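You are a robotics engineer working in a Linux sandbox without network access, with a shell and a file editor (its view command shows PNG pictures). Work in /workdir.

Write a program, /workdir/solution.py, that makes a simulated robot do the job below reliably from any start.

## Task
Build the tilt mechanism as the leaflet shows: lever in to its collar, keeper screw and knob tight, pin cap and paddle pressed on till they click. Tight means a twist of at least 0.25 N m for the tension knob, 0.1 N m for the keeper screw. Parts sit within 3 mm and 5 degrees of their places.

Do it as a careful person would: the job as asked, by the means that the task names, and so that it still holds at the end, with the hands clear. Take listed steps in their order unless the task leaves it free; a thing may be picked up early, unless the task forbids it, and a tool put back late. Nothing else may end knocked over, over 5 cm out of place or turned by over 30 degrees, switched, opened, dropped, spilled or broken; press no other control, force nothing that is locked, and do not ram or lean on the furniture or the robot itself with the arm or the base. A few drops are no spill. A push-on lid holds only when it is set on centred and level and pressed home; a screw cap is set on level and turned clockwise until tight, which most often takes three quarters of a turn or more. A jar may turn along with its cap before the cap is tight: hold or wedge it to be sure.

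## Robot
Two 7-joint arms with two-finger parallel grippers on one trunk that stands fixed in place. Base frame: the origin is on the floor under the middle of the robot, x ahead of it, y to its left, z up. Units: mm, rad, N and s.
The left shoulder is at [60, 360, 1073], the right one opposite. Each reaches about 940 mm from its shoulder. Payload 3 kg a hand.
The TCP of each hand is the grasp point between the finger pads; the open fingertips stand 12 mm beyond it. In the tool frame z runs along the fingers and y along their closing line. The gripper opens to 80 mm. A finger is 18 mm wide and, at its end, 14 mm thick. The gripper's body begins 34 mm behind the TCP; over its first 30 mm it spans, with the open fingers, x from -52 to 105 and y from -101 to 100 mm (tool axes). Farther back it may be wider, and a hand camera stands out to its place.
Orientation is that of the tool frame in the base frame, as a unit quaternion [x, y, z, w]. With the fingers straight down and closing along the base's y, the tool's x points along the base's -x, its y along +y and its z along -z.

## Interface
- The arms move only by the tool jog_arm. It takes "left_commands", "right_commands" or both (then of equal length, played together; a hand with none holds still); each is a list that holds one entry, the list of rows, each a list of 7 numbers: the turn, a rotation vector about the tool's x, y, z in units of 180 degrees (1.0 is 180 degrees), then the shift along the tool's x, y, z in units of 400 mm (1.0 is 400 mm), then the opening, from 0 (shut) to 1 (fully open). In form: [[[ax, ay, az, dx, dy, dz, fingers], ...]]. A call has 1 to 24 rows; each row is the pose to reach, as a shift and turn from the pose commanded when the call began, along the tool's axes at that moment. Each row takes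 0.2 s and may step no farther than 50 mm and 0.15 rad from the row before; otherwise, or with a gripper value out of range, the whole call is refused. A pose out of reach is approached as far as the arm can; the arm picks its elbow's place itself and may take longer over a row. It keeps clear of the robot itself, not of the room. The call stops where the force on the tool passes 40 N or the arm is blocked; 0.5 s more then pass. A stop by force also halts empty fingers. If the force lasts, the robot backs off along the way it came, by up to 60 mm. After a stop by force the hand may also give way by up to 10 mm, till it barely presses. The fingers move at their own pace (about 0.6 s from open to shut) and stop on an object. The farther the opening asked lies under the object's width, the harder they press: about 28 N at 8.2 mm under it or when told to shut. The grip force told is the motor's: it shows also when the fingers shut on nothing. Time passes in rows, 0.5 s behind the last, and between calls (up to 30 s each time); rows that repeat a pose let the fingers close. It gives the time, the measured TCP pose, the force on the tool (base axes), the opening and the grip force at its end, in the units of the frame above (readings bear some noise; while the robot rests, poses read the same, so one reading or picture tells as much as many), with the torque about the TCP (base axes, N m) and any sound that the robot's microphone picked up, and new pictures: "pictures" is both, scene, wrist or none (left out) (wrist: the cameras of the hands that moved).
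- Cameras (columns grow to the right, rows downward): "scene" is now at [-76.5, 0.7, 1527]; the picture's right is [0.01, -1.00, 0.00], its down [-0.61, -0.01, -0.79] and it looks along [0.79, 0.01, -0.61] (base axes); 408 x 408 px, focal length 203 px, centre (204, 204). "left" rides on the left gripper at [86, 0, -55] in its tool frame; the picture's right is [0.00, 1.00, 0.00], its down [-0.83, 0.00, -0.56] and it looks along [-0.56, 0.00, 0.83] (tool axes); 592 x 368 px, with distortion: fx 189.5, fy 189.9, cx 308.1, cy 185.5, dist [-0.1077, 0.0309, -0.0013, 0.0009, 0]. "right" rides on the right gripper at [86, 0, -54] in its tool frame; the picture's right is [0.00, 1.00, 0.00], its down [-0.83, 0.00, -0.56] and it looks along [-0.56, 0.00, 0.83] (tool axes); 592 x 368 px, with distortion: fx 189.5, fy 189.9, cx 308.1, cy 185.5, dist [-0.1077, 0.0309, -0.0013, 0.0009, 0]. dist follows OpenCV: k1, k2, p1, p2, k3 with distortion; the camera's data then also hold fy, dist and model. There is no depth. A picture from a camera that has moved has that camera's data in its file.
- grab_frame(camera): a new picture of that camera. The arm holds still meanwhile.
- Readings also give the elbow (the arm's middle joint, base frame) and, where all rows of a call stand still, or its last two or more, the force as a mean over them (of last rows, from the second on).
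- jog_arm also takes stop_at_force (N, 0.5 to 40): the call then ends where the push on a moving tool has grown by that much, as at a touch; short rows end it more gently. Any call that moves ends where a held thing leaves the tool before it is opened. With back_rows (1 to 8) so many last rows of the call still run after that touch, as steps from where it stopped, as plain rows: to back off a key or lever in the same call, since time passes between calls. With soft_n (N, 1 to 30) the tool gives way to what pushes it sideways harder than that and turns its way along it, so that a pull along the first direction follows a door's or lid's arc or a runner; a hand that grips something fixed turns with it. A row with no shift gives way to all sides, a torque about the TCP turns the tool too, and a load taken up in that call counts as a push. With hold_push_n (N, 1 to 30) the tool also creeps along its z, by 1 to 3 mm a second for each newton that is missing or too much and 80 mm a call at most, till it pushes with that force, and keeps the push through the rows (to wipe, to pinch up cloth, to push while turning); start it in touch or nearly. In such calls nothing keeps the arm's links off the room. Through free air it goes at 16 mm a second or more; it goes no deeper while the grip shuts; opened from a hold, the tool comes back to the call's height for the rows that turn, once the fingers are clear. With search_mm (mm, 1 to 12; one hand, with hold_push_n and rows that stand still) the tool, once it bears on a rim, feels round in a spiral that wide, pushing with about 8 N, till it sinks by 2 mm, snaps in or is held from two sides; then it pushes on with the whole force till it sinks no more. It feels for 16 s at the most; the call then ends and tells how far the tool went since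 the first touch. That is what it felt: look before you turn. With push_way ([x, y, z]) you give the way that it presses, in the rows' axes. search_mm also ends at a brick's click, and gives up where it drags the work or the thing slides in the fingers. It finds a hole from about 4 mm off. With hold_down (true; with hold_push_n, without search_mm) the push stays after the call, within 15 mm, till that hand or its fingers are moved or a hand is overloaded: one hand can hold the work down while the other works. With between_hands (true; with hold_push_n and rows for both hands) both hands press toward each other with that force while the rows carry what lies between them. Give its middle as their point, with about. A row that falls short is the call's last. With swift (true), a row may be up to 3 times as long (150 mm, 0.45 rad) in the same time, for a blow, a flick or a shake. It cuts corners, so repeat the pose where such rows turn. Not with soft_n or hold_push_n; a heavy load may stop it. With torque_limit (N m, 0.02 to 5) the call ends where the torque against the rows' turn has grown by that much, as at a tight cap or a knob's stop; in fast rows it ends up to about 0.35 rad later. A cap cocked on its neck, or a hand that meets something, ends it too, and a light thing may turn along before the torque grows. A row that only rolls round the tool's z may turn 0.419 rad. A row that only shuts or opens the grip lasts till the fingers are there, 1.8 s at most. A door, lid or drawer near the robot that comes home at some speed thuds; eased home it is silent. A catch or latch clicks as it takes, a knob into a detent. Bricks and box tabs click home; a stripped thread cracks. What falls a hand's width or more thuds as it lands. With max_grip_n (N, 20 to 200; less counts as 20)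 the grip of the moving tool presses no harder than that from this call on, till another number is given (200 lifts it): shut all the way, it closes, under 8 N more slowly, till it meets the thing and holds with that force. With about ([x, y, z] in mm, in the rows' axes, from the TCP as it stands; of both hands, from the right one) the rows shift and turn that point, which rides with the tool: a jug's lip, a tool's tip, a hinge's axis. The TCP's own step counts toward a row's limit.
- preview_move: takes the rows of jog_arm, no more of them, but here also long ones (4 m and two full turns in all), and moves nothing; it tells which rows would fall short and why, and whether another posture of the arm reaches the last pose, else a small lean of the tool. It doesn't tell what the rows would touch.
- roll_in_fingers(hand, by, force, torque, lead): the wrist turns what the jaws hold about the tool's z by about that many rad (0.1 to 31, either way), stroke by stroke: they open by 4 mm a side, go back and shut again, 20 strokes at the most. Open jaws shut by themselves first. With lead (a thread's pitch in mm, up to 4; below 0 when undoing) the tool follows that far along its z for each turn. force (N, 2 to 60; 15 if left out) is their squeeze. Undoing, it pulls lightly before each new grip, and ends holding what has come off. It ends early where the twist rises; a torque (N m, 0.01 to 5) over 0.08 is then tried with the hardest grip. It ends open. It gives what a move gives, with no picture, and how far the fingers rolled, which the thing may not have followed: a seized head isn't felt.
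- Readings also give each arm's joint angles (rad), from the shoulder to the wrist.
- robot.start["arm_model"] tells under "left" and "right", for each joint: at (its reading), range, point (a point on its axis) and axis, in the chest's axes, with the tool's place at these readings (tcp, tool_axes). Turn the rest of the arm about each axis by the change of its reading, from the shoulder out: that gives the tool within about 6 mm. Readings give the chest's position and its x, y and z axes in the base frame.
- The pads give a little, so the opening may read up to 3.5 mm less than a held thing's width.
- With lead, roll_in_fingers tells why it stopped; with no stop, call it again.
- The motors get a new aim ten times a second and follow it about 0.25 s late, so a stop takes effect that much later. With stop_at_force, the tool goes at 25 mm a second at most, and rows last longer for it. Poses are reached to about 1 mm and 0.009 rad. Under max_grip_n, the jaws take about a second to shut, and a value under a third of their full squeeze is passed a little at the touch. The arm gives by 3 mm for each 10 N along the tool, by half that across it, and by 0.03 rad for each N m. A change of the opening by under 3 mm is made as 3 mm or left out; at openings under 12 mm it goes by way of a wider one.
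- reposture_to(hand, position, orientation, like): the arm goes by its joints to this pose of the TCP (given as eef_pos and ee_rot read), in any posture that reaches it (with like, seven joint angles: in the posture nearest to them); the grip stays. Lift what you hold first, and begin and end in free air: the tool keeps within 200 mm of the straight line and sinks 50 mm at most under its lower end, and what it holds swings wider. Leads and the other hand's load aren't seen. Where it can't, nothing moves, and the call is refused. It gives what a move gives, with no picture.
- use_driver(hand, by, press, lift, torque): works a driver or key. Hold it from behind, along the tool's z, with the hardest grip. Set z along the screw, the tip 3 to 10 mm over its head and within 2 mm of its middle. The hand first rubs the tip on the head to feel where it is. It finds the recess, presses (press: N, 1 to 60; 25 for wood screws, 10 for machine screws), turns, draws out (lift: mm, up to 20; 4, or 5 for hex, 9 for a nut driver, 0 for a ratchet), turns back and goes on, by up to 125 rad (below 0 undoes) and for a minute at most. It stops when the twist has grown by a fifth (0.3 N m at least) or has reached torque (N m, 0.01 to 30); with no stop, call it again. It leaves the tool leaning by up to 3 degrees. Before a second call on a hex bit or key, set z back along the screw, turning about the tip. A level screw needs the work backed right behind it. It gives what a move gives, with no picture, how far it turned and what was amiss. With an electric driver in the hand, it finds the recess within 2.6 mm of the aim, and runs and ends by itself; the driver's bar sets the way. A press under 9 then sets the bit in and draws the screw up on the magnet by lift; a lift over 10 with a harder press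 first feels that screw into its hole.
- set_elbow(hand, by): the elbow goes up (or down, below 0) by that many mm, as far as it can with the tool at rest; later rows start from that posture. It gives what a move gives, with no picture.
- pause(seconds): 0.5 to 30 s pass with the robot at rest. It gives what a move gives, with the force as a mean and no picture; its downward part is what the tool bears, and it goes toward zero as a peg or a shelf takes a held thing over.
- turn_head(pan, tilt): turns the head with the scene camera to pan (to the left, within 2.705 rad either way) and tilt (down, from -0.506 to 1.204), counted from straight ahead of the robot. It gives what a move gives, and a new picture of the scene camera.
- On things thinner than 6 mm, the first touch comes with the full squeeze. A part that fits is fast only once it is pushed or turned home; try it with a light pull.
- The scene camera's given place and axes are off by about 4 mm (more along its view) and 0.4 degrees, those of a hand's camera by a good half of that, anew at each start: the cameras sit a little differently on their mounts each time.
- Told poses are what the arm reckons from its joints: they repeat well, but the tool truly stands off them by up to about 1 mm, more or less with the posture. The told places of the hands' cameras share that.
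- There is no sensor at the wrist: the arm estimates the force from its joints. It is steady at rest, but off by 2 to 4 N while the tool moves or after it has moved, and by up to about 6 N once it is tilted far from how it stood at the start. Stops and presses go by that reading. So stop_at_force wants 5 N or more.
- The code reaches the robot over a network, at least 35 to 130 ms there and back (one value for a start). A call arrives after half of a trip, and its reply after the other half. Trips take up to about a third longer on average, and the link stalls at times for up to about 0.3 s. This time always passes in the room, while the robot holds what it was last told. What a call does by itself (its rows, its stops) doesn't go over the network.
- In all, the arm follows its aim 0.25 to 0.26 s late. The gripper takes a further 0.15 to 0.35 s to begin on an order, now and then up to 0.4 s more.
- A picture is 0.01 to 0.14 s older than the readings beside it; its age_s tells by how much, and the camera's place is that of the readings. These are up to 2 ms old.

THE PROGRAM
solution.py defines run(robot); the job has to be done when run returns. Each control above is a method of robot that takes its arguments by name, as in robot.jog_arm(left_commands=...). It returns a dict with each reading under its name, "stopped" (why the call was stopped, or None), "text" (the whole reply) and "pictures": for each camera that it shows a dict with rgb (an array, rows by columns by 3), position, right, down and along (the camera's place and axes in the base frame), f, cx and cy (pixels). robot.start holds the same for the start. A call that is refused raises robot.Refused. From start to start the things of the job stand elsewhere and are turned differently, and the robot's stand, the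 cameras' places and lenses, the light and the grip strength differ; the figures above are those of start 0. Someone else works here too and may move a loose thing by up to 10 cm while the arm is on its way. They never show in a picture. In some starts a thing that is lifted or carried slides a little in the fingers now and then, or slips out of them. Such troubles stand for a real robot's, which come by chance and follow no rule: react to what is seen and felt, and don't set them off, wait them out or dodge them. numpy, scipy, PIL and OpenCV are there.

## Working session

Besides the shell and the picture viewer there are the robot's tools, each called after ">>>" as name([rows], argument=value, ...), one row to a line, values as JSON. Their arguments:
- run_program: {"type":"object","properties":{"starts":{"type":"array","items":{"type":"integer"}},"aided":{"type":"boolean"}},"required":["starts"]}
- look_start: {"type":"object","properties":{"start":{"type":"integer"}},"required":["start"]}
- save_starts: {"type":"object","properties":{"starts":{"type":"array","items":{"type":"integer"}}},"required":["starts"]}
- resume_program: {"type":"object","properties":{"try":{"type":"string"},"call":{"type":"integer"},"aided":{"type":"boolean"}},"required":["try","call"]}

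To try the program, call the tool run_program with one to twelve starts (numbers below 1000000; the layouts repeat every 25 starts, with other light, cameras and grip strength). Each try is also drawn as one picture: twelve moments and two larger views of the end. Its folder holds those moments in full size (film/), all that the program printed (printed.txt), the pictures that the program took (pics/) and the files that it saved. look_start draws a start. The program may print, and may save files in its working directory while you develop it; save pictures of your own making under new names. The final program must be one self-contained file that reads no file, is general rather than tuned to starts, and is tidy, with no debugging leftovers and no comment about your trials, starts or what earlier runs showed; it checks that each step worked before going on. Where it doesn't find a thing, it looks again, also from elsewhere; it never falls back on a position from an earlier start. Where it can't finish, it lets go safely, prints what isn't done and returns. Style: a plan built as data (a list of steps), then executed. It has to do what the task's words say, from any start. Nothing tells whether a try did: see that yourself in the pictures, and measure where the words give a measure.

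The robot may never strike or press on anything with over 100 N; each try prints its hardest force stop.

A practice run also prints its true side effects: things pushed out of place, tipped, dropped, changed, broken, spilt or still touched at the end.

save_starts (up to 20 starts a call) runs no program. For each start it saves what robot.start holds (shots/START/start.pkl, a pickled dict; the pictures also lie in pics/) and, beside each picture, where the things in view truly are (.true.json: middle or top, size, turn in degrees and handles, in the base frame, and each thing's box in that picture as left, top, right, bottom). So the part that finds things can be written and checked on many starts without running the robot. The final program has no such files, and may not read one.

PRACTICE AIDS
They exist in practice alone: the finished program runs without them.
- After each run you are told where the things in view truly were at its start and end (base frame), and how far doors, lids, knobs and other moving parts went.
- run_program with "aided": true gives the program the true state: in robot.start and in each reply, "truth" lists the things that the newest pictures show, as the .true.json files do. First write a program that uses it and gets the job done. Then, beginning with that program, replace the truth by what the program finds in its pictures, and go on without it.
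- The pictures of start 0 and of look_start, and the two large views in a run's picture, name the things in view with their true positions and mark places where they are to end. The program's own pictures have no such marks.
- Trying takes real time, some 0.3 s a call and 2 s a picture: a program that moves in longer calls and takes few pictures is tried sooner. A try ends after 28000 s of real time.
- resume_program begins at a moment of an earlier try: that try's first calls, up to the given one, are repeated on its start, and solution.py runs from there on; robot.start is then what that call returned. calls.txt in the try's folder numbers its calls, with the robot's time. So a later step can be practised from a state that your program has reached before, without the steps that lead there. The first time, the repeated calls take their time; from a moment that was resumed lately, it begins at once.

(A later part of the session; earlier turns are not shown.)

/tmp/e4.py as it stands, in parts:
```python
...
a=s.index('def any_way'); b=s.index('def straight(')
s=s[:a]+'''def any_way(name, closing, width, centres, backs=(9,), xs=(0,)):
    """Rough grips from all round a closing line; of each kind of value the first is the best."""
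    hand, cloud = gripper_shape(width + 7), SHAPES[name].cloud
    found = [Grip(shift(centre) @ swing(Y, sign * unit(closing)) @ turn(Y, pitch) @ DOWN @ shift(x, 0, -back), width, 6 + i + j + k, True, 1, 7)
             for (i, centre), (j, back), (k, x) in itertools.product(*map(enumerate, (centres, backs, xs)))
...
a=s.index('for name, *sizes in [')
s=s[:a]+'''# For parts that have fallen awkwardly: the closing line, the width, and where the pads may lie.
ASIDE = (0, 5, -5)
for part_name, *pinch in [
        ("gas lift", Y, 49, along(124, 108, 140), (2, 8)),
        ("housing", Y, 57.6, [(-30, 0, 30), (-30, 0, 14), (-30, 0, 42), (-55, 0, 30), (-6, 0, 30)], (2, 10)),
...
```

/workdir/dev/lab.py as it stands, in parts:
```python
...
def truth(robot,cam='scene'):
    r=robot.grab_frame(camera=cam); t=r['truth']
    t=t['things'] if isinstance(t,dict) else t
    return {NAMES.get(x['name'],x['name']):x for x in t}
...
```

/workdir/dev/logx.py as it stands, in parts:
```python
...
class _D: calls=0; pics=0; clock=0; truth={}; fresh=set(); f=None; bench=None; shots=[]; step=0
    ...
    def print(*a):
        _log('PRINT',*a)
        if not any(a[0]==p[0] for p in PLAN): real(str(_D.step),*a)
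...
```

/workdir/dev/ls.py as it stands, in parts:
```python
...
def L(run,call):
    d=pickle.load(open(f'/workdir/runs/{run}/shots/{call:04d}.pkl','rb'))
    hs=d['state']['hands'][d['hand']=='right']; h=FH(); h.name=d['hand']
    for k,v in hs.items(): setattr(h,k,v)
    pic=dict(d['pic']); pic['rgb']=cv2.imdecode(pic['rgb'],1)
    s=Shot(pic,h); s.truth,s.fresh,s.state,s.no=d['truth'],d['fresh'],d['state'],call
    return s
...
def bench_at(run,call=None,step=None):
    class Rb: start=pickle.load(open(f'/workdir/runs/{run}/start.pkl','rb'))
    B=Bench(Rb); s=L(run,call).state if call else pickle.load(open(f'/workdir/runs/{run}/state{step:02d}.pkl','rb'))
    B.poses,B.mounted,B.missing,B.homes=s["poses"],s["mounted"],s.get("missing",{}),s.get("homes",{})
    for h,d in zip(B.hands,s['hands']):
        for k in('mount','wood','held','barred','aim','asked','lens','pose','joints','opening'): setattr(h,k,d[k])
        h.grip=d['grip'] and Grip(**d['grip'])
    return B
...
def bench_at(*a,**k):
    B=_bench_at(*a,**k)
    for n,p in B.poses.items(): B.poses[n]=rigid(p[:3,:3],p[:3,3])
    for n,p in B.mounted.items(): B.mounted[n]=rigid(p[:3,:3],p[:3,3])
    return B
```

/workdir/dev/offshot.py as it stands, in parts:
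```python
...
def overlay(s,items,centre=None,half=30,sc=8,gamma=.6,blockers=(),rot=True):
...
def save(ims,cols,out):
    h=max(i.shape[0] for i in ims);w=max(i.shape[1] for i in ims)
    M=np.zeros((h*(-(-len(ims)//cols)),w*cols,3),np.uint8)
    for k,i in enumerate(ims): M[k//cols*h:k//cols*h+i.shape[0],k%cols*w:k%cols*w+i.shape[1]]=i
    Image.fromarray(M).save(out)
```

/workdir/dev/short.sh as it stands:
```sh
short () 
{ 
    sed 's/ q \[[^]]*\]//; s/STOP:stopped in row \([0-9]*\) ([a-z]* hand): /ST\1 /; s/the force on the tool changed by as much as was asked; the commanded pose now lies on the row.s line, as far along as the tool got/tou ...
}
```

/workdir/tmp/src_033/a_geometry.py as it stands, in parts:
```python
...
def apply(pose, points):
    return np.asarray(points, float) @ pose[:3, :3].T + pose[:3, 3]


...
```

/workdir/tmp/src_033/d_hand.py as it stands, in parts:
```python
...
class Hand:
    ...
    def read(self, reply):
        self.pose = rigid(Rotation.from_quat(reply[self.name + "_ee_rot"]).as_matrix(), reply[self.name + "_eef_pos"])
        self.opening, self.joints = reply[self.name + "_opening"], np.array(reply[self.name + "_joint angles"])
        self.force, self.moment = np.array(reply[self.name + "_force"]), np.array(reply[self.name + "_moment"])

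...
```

```bash
cd /workdir; cat src/d_hand.py; cat src/e_bench.py
```

```text
# ---------------------------------------------------------------- arms

class Arm:
    """The kinematics of one arm, for many postures at once."""

    def __init__(self, model, chest):
        self.at, self.limits = np.array(model["at"]), np.array(model["range"])
        self.limits[3, 0] = max(self.limits[3, 0], 0.5)
        self.axes, self.points = unit(model["axis"]) @ chest[:3, :3].T, apply(chest, model["point"])
        self.tool = chest @ rigid(np.transpose(model["tool_axes"]), model["tcp"])
        self.cross = np.array([np.cross(np.eye(3), axis) for axis in self.axes])

    def forward(self, joints):
        """The tool's poses, and the joints' axes and points."""
        n = len(joints)
        rotation, origin = np.tile(np.eye(3), (n, 1, 1)), np.zeros((n, 3))
        axes, points = np.zeros((n, 7, 3)), np.zeros((n, 7, 3))
        for j, k in enumerate(self.cross):
            t = (joints[:, j] - self.at[j])[:, None, None]
            axes[:, j], points[:, j] = rotation @ self.axes[j], rotation @ self.points[j] + origin
            rotation = rotation @ (np.eye(3) + np.sin(t) * k + (1 - np.cos(t)) * (k @ k))
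            origin = points[:, j] - rotation @ self.points[j]
        poses = np.tile(np.eye(4), (n, 1, 1))
        poses[:, :3, :3], poses[:, :3, 3] = rotation, origin
        return poses @ self.tool, axes, points

    def solve(self, goals, seeds, rounds=30):
        """Joint angles for the goals, found from the seeds, and whether each goal is reached."""
        joints = np.array(np.broadcast_to(seeds, (len(goals), 7)), float)
        low, high = self.limits[:, 0] + 0.04, self.limits[:, 1] - 0.04
        for _ in range(rounds):
            poses, axes, points = self.forward(joints)
            error = np.c_[(goals[:, :3, 3] - poses[:, :3, 3]) / 300,
                          np.radians(rotvec(goals[:, :3, :3] @ poses[:, :3, :3].transpose(0, 2, 1)))]
            if norm(error).max() < 1e-3:
                break
            jacobian = np.concatenate([np.cross(axes, poses[:, None, :3, 3] - points) / 300, axes], 2).transpose(0, 2, 1)
            ease = np.tile([1, 1, 0.35, 1, 1, 1, 1], (len(goals), 1))
            for _ in range(2):
                eased = (jacobian * ease[:, None]).transpose(0, 2, 1)
                step = (eased @ np.linalg.solve(jacobian @ eased + 1e-3 * np.eye(6), error[..., None]))[..., 0]
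                ease = ease * ~(((joints <= low) & (step < 0)) | ((joints >= high) & (step > 0)))
            step *= np.minimum(1, 0.4 / np.maximum(np.abs(step).max(1), 1e-9))[:, None]
            joints = np.clip(joints + step, low, high)
        return joints, norm(error) < 4e-3

    def links(self, joints):
        """Points along the forearm and the wrist of each posture; the arm is about 60 mm thick around them."""
        points = self.forward(joints)[2]
        return np.stack([points[:, 3] + share * (points[:, 4] - points[:, 3]) for share in np.linspace(0.2, 1, 7)], 1)

    def awkward(self, joints):
        room = np.minimum(joints - self.limits[:, 0], self.limits[:, 1] - joints)
        cost = (np.maximum(1 - room / 0.45, 0) ** 2).sum(1) * 4 + np.maximum(np.abs(joints[:, 2]) - 0.3, 0) * 2
        return cost + 0.1 * np.abs(joints[:, 6]) + 0.2 * np.abs(joints[:, 4]) + 0.4 * np.maximum(1.4 - joints[:, 3], 0)

    def strain(self, goals):
        """For each goal how awkward its easiest posture is (infinite if there is none), and that posture."""
        goals = np.array(goals)
        seeds = [(0.2, 0.4, 0.1, 1.6, 0, 1.1, roll) for roll in (0.4, -2.2)]
        joints, reached = self.solve(np.concatenate([goals] * len(seeds)), np.repeat(seeds, len(goals), 0))
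        cost = np.where(reached, self.awkward(joints), np.inf).reshape(len(seeds), -1)
        return cost.min(0), joints.reshape(len(seeds), -1, 7)[cost.argmin(0), np.arange(len(goals))]


class Hand:
    """One arm's gripper and camera, and the plain motions."""

    shapes = {}

    def __init__(self, robot, name):
        self.robot, self.name, self.side = robot, name, 1 if name == "left" else -1
        chest = rigid(np.transpose(robot.start["chest axes"]), robot.start["chest position"])
        self.arm = Arm(robot.start["arm_model"][name], chest)
        self.mount, self.wood = np.zeros(6), np.array([185.0, 157, 117])
        self.other = None
        self.held = self.move = self.grip = None  # the part in the fingers, the move planned for it, and the grip as measured
        self.lost = False  # whether the robot has told of a loss since the fingers last moved
        self.sounds, self.barred = [], []  # barred: poses that the hand failed to get to
        self.read(robot.start)
        self.aim, self.asked = self.pose, min(self.opening, 80)  # what the robot was last told
        self.doubt = np.zeros(2)  # the variance of the aim's place and turn, in units of that of one reading
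        self.lens = inv(self.pose) @ camera_pose(robot.start["pictures"][name])

    def read(self, reply):
        self.pose = rigid(Rotation.from_quat(reply[self.name + "_ee_rot"]).as_matrix(), reply[self.name + "_eef_pos"])
        self.opening, self.joints = reply[self.name + "_opening"], np.array(reply[self.name + "_joint angles"])
        self.force, self.moment = np.array(reply[self.name + "_force"]), np.array(reply[self.name + "_moment"])

    def call(self, control, **arguments):
        try:
            reply = getattr(self.robot, control)(**arguments)
        except self.robot.Refused as refusal:
            raise Trouble(f"the robot refused a call: {refusal}") from refusal
        self.read(reply)
        self.other.read(reply)
        self.lost |= "left the tool" in (reply["stopped"] or "")
        self.sounds += [line for line in reply["text"].splitlines() if line.startswith("heard")]
        return reply

    def work(self, control, **arguments):
        """Calls one of the controls that move the hand by themselves."""
        reply = self.call(control, hand=self.name, **arguments)
        self.aim, self.doubt = self.pose, np.ones(2)
        return reply

    @property
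    def drift(self):
        """How far the upper arm has wandered round its own axis."""
        return abs(self.joints[2])

    def reposture(self, goal):
        self.work("reposture_to", position=goal[:3, 3].tolist(), like=self.arm.strain([goal])[1][0].tolist(),
                  orientation=Rotation.from_matrix(goal[:3, :3]).as_quat().tolist())

    def shape(self, opening=None):
        key = int(round(self.opening if opening is None else opening))
        if key not in self.shapes:
            self.shapes[key] = gripper_shape(key)
            self.shapes[key].front = copy.copy(self.shapes[key])
            self.shapes[key].front.solids = self.shapes[key].solids[:5]
        return self.shapes[key]

    def look(self):
        picture = self.robot.grab_frame(camera=self.name)["pictures"][self.name]
        self.pose = camera_pose(picture) @ inv(self.lens)
        return Shot(picture, self)

    def rows(self, poses, openings=None, partner=None, **options):
        """Runs through the poses, one a row, till they are done or a call is stopped. partner: the other hand's."""
        jobs = [(self, poses, openings or [self.asked] * len(poses))]
        jobs += [(self.other, partner, [self.other.asked] * len(poses))] if partner else []
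        for first in range(0, len(poses), 24):
            commands, last = {}, min(first + 24, len(poses)) - 1
            for hand, goals, widths in jobs:
                steps = [inv(hand.aim) @ goal for goal in goals[first:last + 1]]
                rows = [[*(rotvec(step) / 180), *(step[:3, 3] / 400), np.clip(width / 80, 0, 1)]
                        for step, width in zip(steps, widths[first:])]
                commands[hand.name + "_commands"] = [np.array(rows).tolist()]
            reply = self.call("jog_arm", **commands, **options)
            row = re.search(r"row (\d+)", reply["stopped"] or "")
            for hand, goals, widths in jobs:
                hand.asked = widths[last]
                hand.track([hand.aim, *goals[first:last + 1]][:int(row[1]) + 1 if row else None], reply["stopped"])
            if reply["stopped"] or self.short_of(poses[last]):
                break
        return reply

    def track(self, poses, stopped):
        """Rows count from the commanded pose, which is not told: reckons it from the rows run and the readings."""
        a, b = poses[-2:]
        way, moved = b[:3, 3] - a[:3, 3], apart(poses[0], b)
        self.aim = blend(a, b, np.clip((self.pose - a)[:3, 3] @ way / (way @ way + 0.01), -3, 1)) if stopped else b
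        self.doubt += (bool(stopped) + self.doubt[1] * (moved / 100) ** 2 + 0.02, 0.002)
        if self.short_of(self.aim) or norm(rotvec(inv(self.aim) @ self.pose)) > 1.5 + 3 * norm(self.moment):
            self.aim, self.doubt = self.pose, np.ones(2)
        elif moved > 2 and norm(self.force) < 4.5:
            gain = self.doubt / (self.doubt + 1)
            place = blend(self.aim, self.pose, gain[0])[:3, 3]
            self.aim, self.doubt = blend(self.aim, self.pose, gain[1]), self.doubt * (1 - gain)
            self.aim[:3, 3] = place

    def route(self, goals, step=40, degrees=7.5, start=None):
        """Rows along straight lines through the goals."""
        poses, last = [], self.aim if start is None else start
        for goal in goals:
            n = max(norm(goal[:3, 3] - last[:3, 3]) / step, norm(rotvec(inv(last) @ goal)) / degrees) - 1e-6
            poses += [blend(last, goal, share) for share in np.linspace(0, 1, int(np.ceil(n)) + 1)[1:]]
            last = goal
        return poses

    def sweep(self, start, goal, joints):
        """Rows along a straight line, the wrist rolling the way that its joints allow; the last joints, or None."""
        leaning = swing(start[:3, 2], goal[:3, 2])
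        lean, roll = rotvec(leaning), heading(inv(leaning @ start) @ goal)
        rolls = np.array([roll, roll - 360 * np.sign(roll)])

        def between(roll, share):
            pose = turn(lean, norm(lean) * share) @ start @ turn(Z, roll * share)
            pose[:3, 3] = start[:3, 3] + share * (goal[:3, 3] - start[:3, 3])
            return pose

        cost, misses = np.abs(rolls) / 360, np.zeros(2)
        for share in np.linspace(0, 1, 9):
            joints, reached = self.arm.solve(np.array([between(r, share) for r in rolls]), joints, 14)
            cost, misses = cost + self.arm.awkward(joints) * (1 if share == 1 else 0.3), misses + ~reached
        best = (cost + 20 * misses).argmin()
        n = int(max(norm(goal[:3, 3] - start[:3, 3]) / 30, (norm(lean) + abs(rolls[best])) / 8)) + 1
        return [between(rolls[best], share) for share in np.linspace(0, 1, n + 1)[1:]], None if misses[best] else joints[best]

    def line(self, *goals, step=40, rest=0, **options):
        return self.rows(self.route(goals, step) + [goals[-1]] * rest or [goals[-1]], **options)

    def miss(self, goal):
        return apart(self.pose, goal)

    def short_of(self, goal):
        """Whether the tool is farther from the goal than the arm's give explains."""
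        return self.miss(goal) > 5 + 0.5 * norm(self.force)

    def feel(self, *goals, force=6, step=2):
        """Goes slowly through the goals; tells whether a touch or a loss stopped it."""
        return bool(self.line(*goals, step=step, stop_at_force=force)["stopped"])

    def fingers(self, opening):
        if abs(min(opening, 80) - self.asked) > 0.5:
            self.rows([self.aim] * 3, [min(opening, 80)] * 3)
            self.lost = False

    def bears(self, grip):
        """Whether the load is still there, with the opening that the grip should have."""
        return not self.lost and max(grip.width - grip.doubt - 4.5, 0.8) < self.opening < grip.width + 3

    def pinches(self):
        """Whether anything at all is left between the fingers."""
        return self.bears(self.grip) or self.opening > self.grip.squeeze + 2.5


# ---------------------------------------------------------------- the bench: where things are, and the ways between them

class Bench:
    """What is known of the table, and motions that keep clear of it."""

    def __init__(self, robot):
        self.hands = self.left, self.right = Hand(robot, "left"), Hand(robot, "right")
        self.left.other, self.right.other = self.right, self.left
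        self.poses = {}  # the board and the loose things
        self.mounted = {}  # the parts on the plate, in its frame
        self.missing = {}  # where parts that are being looked for were last; the hands still keep clear of there
        self.rivals = {}  # other places at which the survey saw something like a part
        self.watcher = None  # the hand that last measured the plate
        self.homes = {}  # where things lay before they were first taken
        self.screw_tight = False

    @property
    def board(self):
        return self.poses["board"]

    def hand_for(self, name):
        if name == DRIVER and name in self.poses and self.middle(name)[1] > self.board[1, 3] + 60:
            return self.left
        return getattr(self, PARTS[name].hand)

    def pose(self, name):
        for hand in self.hands:
            if hand.held == name:
                return hand.pose @ inv(hand.grip.pose)
        return self.poses["plate"] @ self.mounted[name] if name in self.mounted else self.poses[name]

    def middle(self, name):
        return apply(self.pose(name), SHAPES[name].middle)

    def seat(self, name):
        if name == "paddle":
            return self.pose("lever") @ inv(SEATS["lever"]) @ SEATS[name]
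        return self.poses["plate"] @ SEATS[name]

    def things(self, *but):
        names = [*self.poses, *self.mounted, *(hand.held for hand in self.hands if hand.held)]
        return [(SHAPES[name], self.pose(name)) for name in names if name not in but]

    def points(self, *but):
        ghosts = [(SHAPES[name], pose) for name, pose in self.missing.items()]
        return np.vstack([apply(pose, shape.cloud) for shape, pose in self.things(*but) + ghosts])

    def cloud(self, hand, *but):
        """Points on everything that the hand must not meet."""
        other = hand.other
        arm = other.arm.links(other.joints[None])[0][:, None] + 75 * unit(np.indices((3, 3, 3)).reshape(3, -1).T - 1)
        return np.vstack([self.points(hand.held, *but), apply(other.pose, other.shape().cloud), arm.reshape(-1, 3)])

    def headroom(self, shape, pose):
        corners = apply(pose, shape.corners)
        return (corners[:, 2] - floor(self.board, corners, 1.5)).min()

    def room(self, hand, tool, cloud):
        """The room around a hand and its load."""
        bodies = [(hand.shape(), tool)] + ([(SHAPES[hand.held], tool @ inv(hand.grip.pose))] if hand.held else [])
        return min(min(gap(*body, cloud), self.headroom(*body)) for body in bodies)

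    def rate(self, hand, ways, opening, cloud, costs=0, tight=1.0):
        """The index and the cost of the best of several ways, each a list of poses of the tool."""
        shape, best, least = hand.shape(min(opening, 80)), None, np.inf
        costs = np.zeros(len(ways)) + costs
        open_ways = [i for i, way in enumerate(ways) if all(self.headroom(shape, tool) > 0.3 for tool in way)]
        if not open_ways:
            return best, least
        strain, joints = hand.arm.strain([ways[i][end] for end in (0, -1) for i in open_ways])
        costs = costs[open_ways] + strain.reshape(2, -1).max(0)
        costs += [3 * sum(apart(tool, pose) < 10 for pose in hand.barred for tool in ways[i]) for i in open_ways]
        links = hand.arm.links(joints[:len(open_ways)])
        for k in np.argsort(costs):
            if costs[k] - 0.3 >= least:
                break
            over = links[k][links[k][:, 0] > 460]
            if (over[:, 2] < BOARD + 75).any() or norm(cloud[::3, None] - links[k][-3:]).min() < 75:
                continue
            gaps = []
            for tool in ways[open_ways[k]]:
                gaps.append(gap(shape, tool, cloud))
                if gaps[-1] < tight:
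                    break
            cost = costs[k] + 4 / (min(gaps) + 1) - 0.01 * np.mean(gaps) if min(gaps) >= tight else np.inf
            if cost < least:
                best, least = open_ways[k], cost
        return best, least

    def path(self, hand, start, goal, joints, cloud):
        """Rows that rise as far as is needed to pass over things, and the last joints; None if there is no way."""
        ends = [(pose[:3, 3], self.room(hand, pose, cloud) - 1.5) for pose in (start, goal)]
        wanted = lambda pose: min(20, *(room + 0.1 * norm(pose[:3, 3] - end) for end, room in ends))
        needed = lambda pose: min(6, *(room + 0.03 * norm(pose[:3, 3] - end) - 1 for end, room in ends))
        raised = lambda pose, z: shift(0, 0, max(z - pose[2, 3], 0)) @ pose
        least = min(start[2, 3], goal[2, 3])
        if not hand.held and norm(goal[:2, 3] - start[:2, 3]) > 60:
            least = max(least, OVERHEAD + 15)
        best, most = None, -np.inf
        for back, z in itertools.product((0, 60), least + np.arange(0, 330, 22)):
            away, near = start @ shift(0, 0, -back), goal @ shift(0, 0, -back)
            across, last = hand.sweep(raised(away, z), raised(near, z), joints)
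            if last is None:
                continue
            poses = hand.route([away, raised(away, z)], 20, start=start) + across + hand.route([near, goal], 20, start=across[-1])
            spare = np.inf
            for pose in poses:
                room = self.room(hand, pose, cloud)
                spare = min(spare, room - wanted(pose)) if room >= needed(pose) else -np.inf
                if spare <= most + 1:
                    break
            else:
                best, most = (poses, last), spare
            if most >= -1:
                break
        return best

    def follow(self, hand, poses, cloud):
        """Runs through rows: quickly in the open, and slowly and by feel where they near something."""
        low = lambda pose: apply(pose, hand.shape().corners)[:, 2].min() < OVERHEAD
        rooms = [self.room(hand, pose, cloud) for pose in [hand.aim, *poses]]
        close = [min(before, after) < 18 or (low(b) and b[2, 3] < a[2, 3] - 1)
                 for before, after, a, b in zip(rooms, rooms[1:], [hand.aim, *poses], poses)]
        for careful, run in itertools.groupby(zip(close, poses), key=lambda pair: pair[0]):
            rows = [pose for _, pose in run]
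            reply = hand.rows(rows, **({"stop_at_force": min(11 + 0.7 * norm(hand.force), 26)} if careful else {}))
            if reply["stopped"] or hand.short_of(rows[-1]):
                hand.barred.append(poses[-1])
                raise Trouble(f"the {hand.name} hand did not get through: {reply['stopped'] or 'out of reach'}")

    def journey(self, hand, goal, cloud):
        """The rows to the goal, if need be by way of a step aside or of an easy posture."""
        direct = self.path(hand, hand.aim, goal, hand.joints, cloud)
        if direct:
            return direct[0]
        easy = [shift(620, self.board[1, 3] + 260 * hand.side, 1000) @ turn(Z, roll) @ DOWN for roll in (0, 90, -90)]
        for via in [shift(step) @ hand.aim for step in (-100 * X, 100 * Z)] + easy:
            first = self.path(hand, hand.aim, via, hand.joints, cloud)
            second = first and self.path(hand, via, goal, first[1], cloud)
            if second:
                return first[0] + second[0]
        hand.barred.append(goal)
        raise Trouble(f"the {hand.name} hand has no free way")

    def travel(self, hand, goal, opening=None):
        """Goes to the goal and ends there with the given opening."""
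        if hand.drift > 1.3 and not hand.held:
            self.park(hand)
        opening, cloud = hand.asked if opening is None else opening, self.cloud(hand)
        hand.fingers(min(hand.asked, opening))
        self.follow(hand, self.journey(hand, goal, cloud), cloud)
        hand.fingers(opening)

    def park(self, hand):
        """Takes a hand out of the way; one that holds the screwdriver stays over the table."""
        goal = shift(720, self.board[1, 3] + 400 * hand.side, 1030) @ DOWN if hand.held else parked(hand)
        if hand.held in (None, DRIVER) and hand.miss(goal) > 20:
            cloud = self.cloud(hand)
            self.follow(hand, self.journey(hand, goal, cloud), cloud)
        if hand.drift > 0.45 and not hand.held:
            hand.reposture(goal)

    def unwind(self, hand):
        """Gets an arm out of a posture from which it finds no way: straight up, then by its joints to where it parks."""
        height = self.points(hand.held, "surroundings")[:, 2].max() + 170
        hand.feel(shift(0, 0, max(height - hand.aim[2, 3], 0)) @ hand.aim, force=12, step=5)
        if hand.pose[2, 3] > height - 30:
            hand.reposture(shift(250 * bool(hand.held), 0, max(height - parked(hand)[2, 3], 0)) @ parked(hand))


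OVERHEAD = BOARD + 86  # no loose thing reaches above this


def parked(hand):
    return shift(470, 420 * hand.side, 1040) @ DOWN


def gap(shape, pose, cloud):
    """The room between a shape and the cloud, up to 40 mm."""
    near = apply(inv(pose), cloud)
    near = near[((near > shape.corners.min(0) - 40) & (near < shape.corners.max(0) + 40)).all(1)]
    return min(shape.distance(near).min(), 40) if len(near) else 40
```

```bash
cd /workdir; . dev/short.sh; for s in 12 15 13; do echo == $s; grep -E "INSERTED pin|SEAT pin" runs/033_start$s/log.txt | short 150; grep -B22 -A4 "INSERTED cap" runs/033_start$s/log.txt | grep -v "FIT check_load" | short 170 | tail -20; done
```

```text
== 12
 170  330.8   INSERTED pin True in seat frame [-0.2, -0.0, 0.8]
 175  342.1   SEAT pin True true-in-plate [5.9, 1.0, 42.0] want [5.8, 0.8, 43.0]
 218  421.2 r {right: 3} p [816.5, -339.3, 765.9] z [0.4, 0.24, -0.88] F [1.4, 1.4, 0.9] op 16.1   press_on>bring>fetch>pick>pick>pick>fingers
 219  422.8 r {right: 5} p [816.2, -339.1, 790.9] z [0.4, 0.24, -0.88] F [1.1, 2.1, 0.3] op 16.1   press_on>bring>fetch>pick>pick>pick
 220  428.7 r {right: 24} p [717.4, -60.4, 901.3] z [0.23, 0.75, -0.62] F [1.9, 1.0, 1.1] op 16.1   press_on>bring>approach>travel>follow
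 221  430.7 r {right: 7} p [683.4, 34.0, 883.2] z [0.15, 0.87, -0.47] F [-0.1, 2.1, 1.4] op 16.1   press_on>bring>approach>travel>follow
 222  435.0 r {right: 5, saf: np.float64(12.768106331644113)} p [683.1, 33.3, 792.5] z [0.15, 0.87, -0.47] F [1.2, 1.7, 1.0] op 16.1   press_on>bring>approach>travel>foll
 223  437.0 l {left: 3} p [469.8, 419.3, 1039.8] z [-0.0, 0.0, -1.0] F [0.3, -0.2, 2.4] op 0.0   press_on>touch>travel>fingers
 224  440.8 l {left: 16} p [682.5, 211.0, 871.2] z [-0.14, -0.81, -0.57] F [0.2, 3.3, 2.6] op 0.0   press_on>touch>travel>follow
 225  445.5 l {left: 6, saf: np.float64(13.944163718273831)} p [708.7, 184.8, 790.2] z [-0.15, -0.87, -0.47] F [0.8, 0.8, 3.4] op 0.0   press_on>touch>travel>follow
 226  447.3 l {left: 5, saf: 6} p [706.0, 168.2, 789.8] z [-0.15, -0.87, -0.47] F [-0.3, 1.7, 1.8] op 0.0   press_on>touch>feel
 227  449.9 l {left: 12, saf: 5} p [705.5, 164.8, 789.8] z [-0.15, -0.87, -0.47] F [2.0, 4.4, 1.8] op 0.0 ST10 touch  press_on>touch>feel
 228  449.9 r LOOK press_on>insert>insert>take_aim
 228  449.9   LOAD cap moved [-0.1, -0.6, -0.6] err[-1.3, -0.9, -1.0] tilt 90
 228  449.9   FIT fit_plate plate shots [228] sup 0.52 n 558 moved [-0.3, -1.1, -0.2] turned [-0.0, -0.0, -0.1] err[-0.8, -1.0, -0.1] dyaw 0.3 tilt 0
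 229  450.8 r {right: 1, saf: 6} p [683.1, 33.1, 791.5] z [0.15, 0.87, -0.47] F [0.6, 2.3, 0.8] op 16.1   press_on>insert>insert>feel
 230  454.2 r {right: 13, saf: 6} p [686.6, 53.4, 792.4] z [0.15, 0.87, -0.47] F [0.7, 0.7, 0.8] op 16.1 ST13 touch  press_on>insert>insert>feel
 230  454.2   INSERTED cap True in seat frame [0.2, 0.1, 0.7]
 231  456.0 r {right: 3} p [686.6, 53.4, 792.4] z [0.15, 0.87, -0.47] F [0.6, 1.0, 1.0] op 25.1   press_on>let_go>fingers
 232  458.4 r {right: 9, saf: 12} p [679.3, 14.4, 813.3] z [0.15, 0.87, -0.47] F [-0.4, 1.4, 1.2] op 25.1   press_on>let_go>feel
 233  458.4 r LOOK press_on
 233  458.4   FIT seated cap shots [233] sup 0.02 n 50 moved [-0.4, -0.4, -0.2] turned [-0.0, 0.0, 0.0] err[16.6, 31.6, 16.9] tilt 90
== 15
 152  286.7   INSERTED pin True in seat frame [0.3, -1.0, -0.3]
 158  298.7   SEAT pin True true-in-plate [5.9, 1.1, 42.0] want [5.8, 0.8, 43.0]
 239  456.2 r {right: 4, saf: np.float64(11.703491293478463)} p [683.4, -7.8, 799.2] z [0.31, 0.45, -0.84] F [0.5, -0.8, 0.9] op 15.8   press_on>bring>approach>travel>fol
 240  458.3 l {left: 3} p [470.2, 419.4, 1040.0] z [0.0, -0.0, -1.0] F [-1.0, 0.6, 0.1] op 0.0   press_on>touch>travel>fingers
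 241  462.1 l {left: 16} p [685.9, 172.0, 871.1] z [-0.16, -0.81, -0.57] F [-1.6, 2.5, 0.9] op 0.0   press_on>touch>travel>follow
 242  466.9 l {left: 6, saf: np.float64(13.171128738697915)} p [713.6, 141.9, 789.8] z [-0.17, -0.87, -0.47] F [-2.3, 2.9, 0.4] op 0.0   press_on>touch>travel>follow
 243  468.3 l {left: 4, saf: 6} p [711.2, 126.5, 790.4] z [-0.17, -0.87, -0.47] F [-1.9, 3.2, 0.5] op 0.0   press_on>touch>feel
 244  470.9 l {left: 12, saf: 5} p [711.0, 122.9, 790.2] z [-0.17, -0.87, -0.47] F [-2.0, 5.1, -0.2] op 0.0 ST10 touch  press_on>touch>feel
 245  470.9 r LOOK press_on>insert>insert>take_aim
 245  470.9   LOAD cap moved [0.6, -1.4, -3.2] err[-0.8, -0.8, -3.4] tilt 90
 245  470.9   FIT fit_plate plate shots [245] sup 0.47 n 490 moved [-1.0, 0.9, -1.2] turned [0.0, 0.0, 0.1] err[-1.3, 0.2, -1.1] dyaw 0.3 tilt 0
 246  472.2 r {right: 3, saf: 6} p [681.3, -4.9, 803.0] z [0.31, 0.45, -0.84] F [0.7, 0.6, 1.0] op 15.8   press_on>insert>insert>feel
 247  474.6 r {right: 14, saf: 6} p [683.9, 4.5, 801.7] z [0.31, 0.45, -0.84] F [1.4, -1.6, 0.9] op 15.8 ST9 touch  press_on>insert>insert>feel
 248  475.4 r {right: 1} p [683.0, 0.6, 801.9] z [0.31, 0.45, -0.84] F [0.8, -0.5, 0.5] op 15.8   press_on>insert>insert
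 249  477.8 r {right: 12, saf: 9} p [685.1, 8.7, 802.5] z [0.31, 0.44, -0.84] F [-0.2, -2.0, 0.5] op 15.8 ST9 touch  press_on>insert>insert>feel
 250  478.7 r {right: 1} p [683.8, 5.1, 803.0] z [0.31, 0.45, -0.84] F [0.0, -1.7, 0.8] op 15.8   press_on>insert>insert
 251  481.2 r {right: 10, saf: 9} p [685.6, 13.8, 801.5] z [0.31, 0.45, -0.84] F [-0.7, -2.4, 1.2] op 15.8 ST10 touch  press_on>insert>insert>feel
 251  481.2   INSERTED cap True in seat frame [0.9, 0.3, 3.3]
 252  482.6 r {right: 3} p [684.8, 13.6, 801.4] z [0.31, 0.45, -0.84] F [-0.3, -1.9, 1.3] op 25.1   press_on>let_go>fingers
 253  485.0 r {right: 9, saf: 12} p [670.8, -6.5, 838.4] z [0.31, 0.45, -0.84] F [0.7, -0.5, 1.4] op 25.1   press_on>let_go>feel
 254  485.0 r LOOK press_on
 254  485.0   FIT seated cap shots [254] sup 0.18 n 32 moved [-0.1, 0.5, -0.2] turned [-0.1, 0.0, -0.0] err[-0.5, 2.8, 13.9] tilt 90
== 13
 172  325.5   INSERTED pin True in seat frame [0.2, -0.4, -0.2]
 179  338.7   SEAT pin True true-in-plate [5.9, 1.0, 43.0] want [5.8, 0.8, 43.0]
 219  415.8 r {right: 5} p [778.0, -314.8, 791.1] z [-0.33, 0.33, -0.88] F [0.0, -3.2, -1.4] op 15.8   press_on>bring>fetch>pick>pick>pick
 220  418.2 r {right: 2, saf: np.float64(13.444994887520217)} p [778.1, -315.4, 826.6] z [-0.33, 0.33, -0.88] F [3.0, 0.2, -1.8] op 15.8   press_on>bring>approach>travel>
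 221  423.6 r {right: 24} p [718.4, -132.5, 878.8] z [-0.04, 0.72, -0.69] F [0.5, -4.7, 2.4] op 15.8   press_on>bring>approach>travel>follow
 222  426.9 r {right: 13} p [681.4, -19.1, 879.3] z [0.15, 0.87, -0.46] F [1.0, -5.0, 3.2] op 15.8   press_on>bring>approach>travel>follow
 223  430.9 r {right: 5, saf: np.float64(15.213976744121876)} p [681.0, -19.1, 791.5] z [0.15, 0.87, -0.46] F [0.2, -4.6, 5.4] op 15.8   press_on>bring>approach>travel>fo
 224  433.4 l {left: 3} p [470.2, 420.0, 1039.8] z [0.0, 0.0, -1.0] F [-1.5, 0.2, 1.2] op 0.0   press_on>touch>travel>fingers
 225  437.2 l {left: 16} p [681.2, 164.9, 871.3] z [-0.14, -0.81, -0.57] F [-3.3, 0.3, 2.3] op 0.0   press_on>touch>travel>follow
 226  442.1 l {left: 6, saf: np.float64(13.823526164213819)} p [707.7, 132.9, 789.4] z [-0.16, -0.87, -0.47] F [-3.4, 1.3, 4.5] op 0.0   press_on>touch>travel>follow
 227  443.5 l {left: 4, saf: 6} p [704.9, 117.1, 789.7] z [-0.16, -0.87, -0.47] F [-2.7, 0.6, 4.8] op 0.0   press_on>touch>feel
 228  445.7 l {left: 12, saf: 5} p [704.7, 114.7, 789.8] z [-0.15, -0.87, -0.47] F [-2.5, 2.2, 2.6] op 0.0 ST8 touch  press_on>touch>feel
 229  445.7 r LOOK press_on>insert>insert>take_aim
 229  445.7   LOAD cap moved [-0.1, -0.3, -0.3] err[0.2, -1.1, -1.2] tilt 90
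 229  445.7   FIT fit_plate plate shots [229] sup 0.52 n 540 moved [0.5, -0.6, -0.5] turned [0.0, 0.0, 0.3] err[0.2, -1.1, -0.4] dyaw 0.3 tilt 0
 230  446.6 r {right: 1, saf: 6} p [682.1, -18.6, 792.2] z [0.15, 0.87, -0.46] F [0.4, -4.9, 0.3] op 15.8   press_on>insert>insert>feel
 231  449.8 r {right: 13, saf: 6} p [685.6, 2.5, 792.0] z [0.15, 0.87, -0.47] F [0.2, -10.2, -1.1] op 15.8   press_on>insert>insert>feel
 231  449.8   INSERTED cap True in seat frame [0.2, 0.2, 0.1]
 232  451.2 r {right: 3} p [685.8, 6.0, 793.0] z [0.15, 0.87, -0.47] F [2.1, -5.7, 1.4] op 24.8   press_on>let_go>fingers
 233  453.5 r {right: 9, saf: 12} p [679.4, -33.8, 813.9] z [0.15, 0.87, -0.47] F [1.5, -3.0, 1.5] op 24.8   press_on>let_go>feel
 234  453.5 r LOOK press_on
 234  453.5   FIT seated cap shots [234] sup 0.35 n 67 moved [0.4, -1.7, -0.2] turned [0.2, -0.0, -0.2] err[0.3, 0.2, 0.8] tilt 90
```

```bash
cd /workdir; . dev/short.sh; for s in 12 15; do echo == $s; awk '/press the pin cap on/{f=1} /INSERTED cap/{exit} f' runs/033_start$s/log.txt | grep -E "CONFIRM|PICK|DROP|TROUBLE|FIT refit" | short 170; done; sed -n 1,40p dev/offshot.py | head -50
```

```text
== 12
 183  360.0   CONFIRM cap True err[-0.4, -0.4, 0.4] tilt 0 z [-0.0, -0.0, 1.0]
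 183  360.0   PICK cap right grip 0 w 17 lean 28 cost 2.1 to [689.6, 71.7, 792.1]
 186  364.8   FIT refit cap shots [186] sup 0.66 n 67 moved [0.5, 0.8, 0.0] turned [0.0, 0.0, -0.0] err[0.2, 0.4, 0.4] tilt 0
 195  380.4   DROPPED cap [822.5, -393.6, 846.1]
 195  380.4 TROUBLE DROP cap press_on>bring>fetch>pick
 195  380.4 PRINT   trouble: DROP cap
 203  396.6   CONFIRM cap False  z 
 212  410.7   CONFIRM cap True err[-0.0, 1.1, 0.4] tilt 0 z [0.0, 0.0, 1.0]
 212  410.7   PICK cap right grip 0 w 17 lean 28 cost 2.1 to [689.7, 71.3, 792.1]
 215  415.6   FIT refit cap shots [215] sup 0.67 n 67 moved [0.3, -0.1, -0.0] turned [-0.0, -0.0, 0.0] err[0.3, 0.9, 0.3] tilt 0
== 15
 167  319.7   CONFIRM cap True err[-1.1, 0.3, 0.4] tilt 0 z [0.0, 0.0, 1.0]
 167  319.7   PICK cap right grip 0 w 17 lean 28 cost 2.1 to [692.1, 30.0, 792.1]
 170  323.8   FIT refit cap shots [170] sup 0.63 n 67 moved [2.0, 0.5, -0.0] turned [-0.0, -0.0, 0.0] err[0.9, 0.8, 0.3] tilt 0
 179  341.5   DROPPED cap [705.5, -336.0, 899.6]
 179  341.5 TROUBLE DROP cap press_on>bring>fetch>pick
 179  341.5 PRINT   trouble: DROP cap
 187  355.7   CONFIRM cap False  z 
 204  383.9   CONFIRM cap True err[0.1, 0.1, 0.4] tilt 90 z [-0.1, 1.0, 0.0]
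 204  383.9   PICK cap right grip S w 23 lean 15 cost 12.8 to [644.5, -511.5, 748.4]
 207  392.1   FIT refit cap shots [207] sup 0.41 n 62 moved [0.9, -0.7, -0.0] turned [0.0, 0.0, 0.6] err[1.1, -0.6, 0.4] tilt 90
 230  436.0   CONFIRM cap True err[-1.2, 0.2, 0.4] tilt 90 z [1.0, 0.05, 0.0]
 230  436.0   PICK cap right grip 5 w 17 lean 30 cost 5.4 to [692.1, 29.5, 792.1]
 233  440.1   FIT refit cap shots [233] sup 0.44 n 65 moved [0.3, 0.1, -0.0] turned [0.0, -0.0, 0.4] err[-0.9, 0.3, 0.4] tilt 90
"""load saved pictures as Shots: exec after off.py"""
from PIL import Image, ImageDraw
class FakeHand:
    shapes={}
    shape=Hand.shape
def loadshot(path,mount=None,opening=80):
    path=path.replace('.png','').replace('.json','')
    d=json.load(open(path+'.json')); d['rgb']=np.array(Image.open(path+'.png').convert('RGB'))
    h=FakeHand(); h.mount=np.zeros(6) if mount is None else mount; h.opening=opening
    c=shift(d['position']); c[:3,:3]=Rotation.from_matrix(np.column_stack([d['right'],d['down'],d['along']])).as_matrix()
    lens=shift(86,0,-54.5); lens[:3,:3]=Rotation.from_matrix(np.array([[0,1,0],[-.829,0,-.559],[-.559,0,.829]]).T).as_matrix()
    h.pose=c@inv(lens)
    return Shot(d,h)
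def overlay(s,items,centre=None,half=30,sc=8,gamma=.6,blockers=(),rot=True):
    if centre is None: x0=y0=0; H,W=s.rgb.shape[:2]
    else:
        c=s.project(np.array([centre],float))[0]; x0,y0=int(c[0])-half,int(c[1])-half; H=W=2*half
    M=np.array([[sc,0,-(x0-.5)*sc-.5],[0,sc,-(y0-.5)*sc-.5]],float)
    im=cv2.warpAffine((255*(s.rgb/255)**gamma).astype(np.uint8),M,(int(W*sc),int(H*sc)),flags=cv2.INTER_CUBIC)
    for k,(sh,p) in enumerate(items):
        _,px,_=s.outline(sh,p,blockers)
        for q in np.clip(np.nan_to_num(px@M[:,:2].T+M[:,2]),-9999,9999): cv2.circle(im,(int(round(q[0])),int(round(q[1]))),1 if sc>3 else 0,[(0,255,0),(255,0,255),(0,255,255),(255,255,0)][k%4],-1)
    return im[::-1,::-1].copy() if rot else im
def save(ims,cols,out):
    h=max(i.shape[0] for i in ims);w=max(i.shape[1] for i in ims)
    M=np.zeros((h*(-(-len(ims)//cols)),w*cols,3),np.uint8)
    for k,i in enumerate(ims): M[k//cols*h:k//cols*h+i.shape[0],k%cols*w:k%cols*w+i.shape[1]]=i
    Image.fromarray(M).save(out)
```

```bash
cd /workdir; export OMP_NUM_THREADS=1; cat > /tmp/a.py <<'E'
exec(open('dev/ls.py').read())
ims=[]
for run,cs in (('033_start12',(228,233)),('033_start15',(245,254)),('033_start10',(255,260)),('033_start3',(182,187))):
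    for c in cs:
        s=L(run,c); B=bench_at(run,c)
        ims.append(overlay(s,[],apply(B.poses['plate'],(5.8,-50,40)),45,4,0))
        print(run,c,{k:s.truth['cap'][k] for k in s.truth['cap'] if k!='box'} if 'cap' in s.truth else None)
save(ims,4,'tmp/a.png')
E
python3 /tmp/a.py
```

```text
033_start12 228 {'name': 'pin cap', 'centre': [685.0, 41.0, 792.0], 'size': [17.0, 17.0, 17.0], 'yaw': -10.0, 'tilt': 90, 'foot_top_z': [781.0, 803.0]}
033_start12 233 {'name': 'pin cap', 'centre': [671.0, 30.0, 775.0], 'size': [17.0, 17.0, 17.0], 'yaw': 131.0, 'tilt': 90, 'foot_top_z': [764.0, 787.0]}
033_start15 245 {'name': 'pin cap', 'centre': [687.0, -1.0, 792.0], 'size': [17.0, 17.0, 17.0], 'yaw': 171.0, 'tilt': 90, 'foot_top_z': [780.0, 804.0]}
033_start15 254 {'name': 'pin cap', 'centre': [690.0, 20.0, 778.0], 'size': [17.0, 17.0, 17.0], 'yaw': 170.0, 'tilt': 90, 'foot_top_z': [767.0, 790.0]}
033_start10 255 {'name': 'pin cap', 'centre': [683.0, -9.0, 794.0], 'size': [17.0, 17.0, 17.0], 'yaw': 170.0, 'tilt': 90, 'foot_top_z': [783.0, 805.0]}
033_start10 260 {'name': 'pin cap', 'centre': [682.0, -18.0, 775.0], 'size': [17.0, 17.0, 17.0], 'yaw': 166.0, 'tilt': 90, 'foot_top_z': [765.0, 785.0]}
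033_start3 182 {'name': 'pin cap', 'centre': [686.0, -3.0, 793.0], 'size': [17.0, 17.0, 17.0], 'yaw': 6.0, 'tilt': 90, 'foot_top_z': [784.0, 801.0]}
033_start3 187 {'name': 'pin cap', 'centre': [690.0, 13.0, 791.0], 'size': [17.0, 17.0, 17.0], 'yaw': 172.0, 'tilt': 90, 'foot_top_z': [782.0, 800.0]}
```

View /workdir/tmp/a.png

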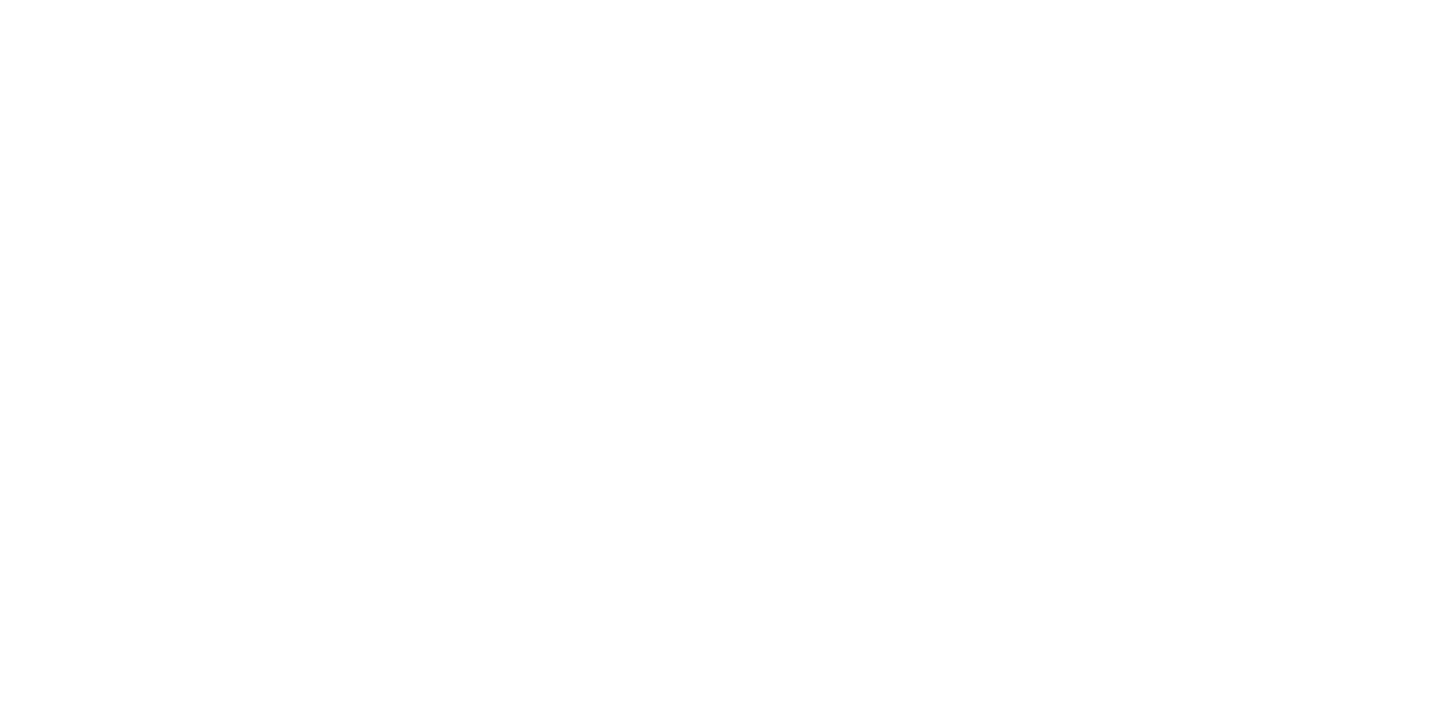

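```bash
cd /workdir; export OMP_NUM_THREADS=1; sed -i 's/45,4,0)/45,4)/' /tmp/a.py; python3 /tmp/a.py >/dev/null
```

```text
(no output)
```

View /workdir/tmp/a.png

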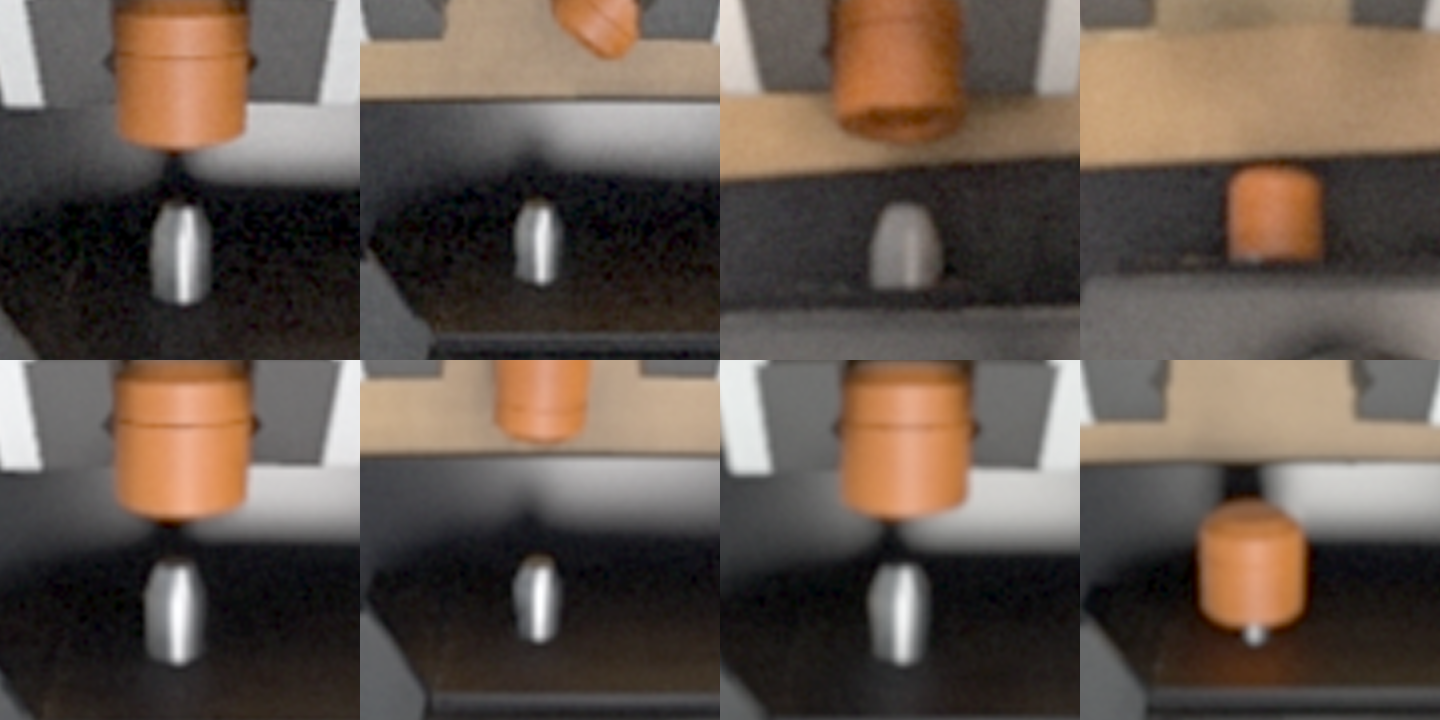

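```bash
cd /workdir; ls dev; cat dev/build.sh; ls runs/033_start12 | head -30; grep -n "22[6-9]\|23[0-2]" runs/033_start12/calls.txt | head
```

```text
base.py
build.sh
camlib.py
col1.py
d1.py
d2.py
drop.py
dry.py
dry2.py
dryall.sh
ev_knob.py
ev_plate.py
exp1.py
exp10.py
exp11.py
exp12.py
exp2.py
exp3.py
exp4.py
exp5.py
exp6.py
exp7.py
exp8.py
exp9.py
explib.py
fitlib.py
k1.py
k2.py
k3.py
k4.py
k5.py
k6.py
kin.py
lab.py
lg.sh
logx.py
ls.py
m_fing.py
m_parts.py
m_plate.py
mc.py
mont.py
off.py
offshot.py
rests.py
s1.py
s10.py
s11.py
s12.py
s13.py
s2.py
s3.py
s4.py
s5.py
s6.py
s7.py
s8.py
s9.py
short.sh
slips.py
sr.py
sr2.py
surv.py
t1.py
t2.py
t3.py
t4.py
t5.py
t6.py
t7.py
t8.py
table.py
tipdata.py
tr.py
view.py
#!/bin/sh
# build.sh [extra files]: concatenates src/*.py and the extras into solution.py
cd /workdir; cat src/*.py "$@" > solution.py; python3 -m py_compile solution.py
calls.txt
film
film.png
log.txt
pics
printed.txt
shots
solution.py
start.pkl
state00.pkl
state01.pkl
state02.pkl
state03.pkl
state04.pkl
state05.pkl
state06.pkl
state15.pkl
state18.pkl
track.txt
117:117 228.9 s jog_arm
118:118 229.0 s grab_frame
119:119 229.8 s jog_arm
226:226 447.3 s jog_arm
227:227 449.9 s jog_arm
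228:228 449.9 s grab_frame
229:229 450.8 s jog_arm
230:230 454.2 s jog_arm
231:231 456.0 s jog_arm
232:232 458.4 s jog_arm
```

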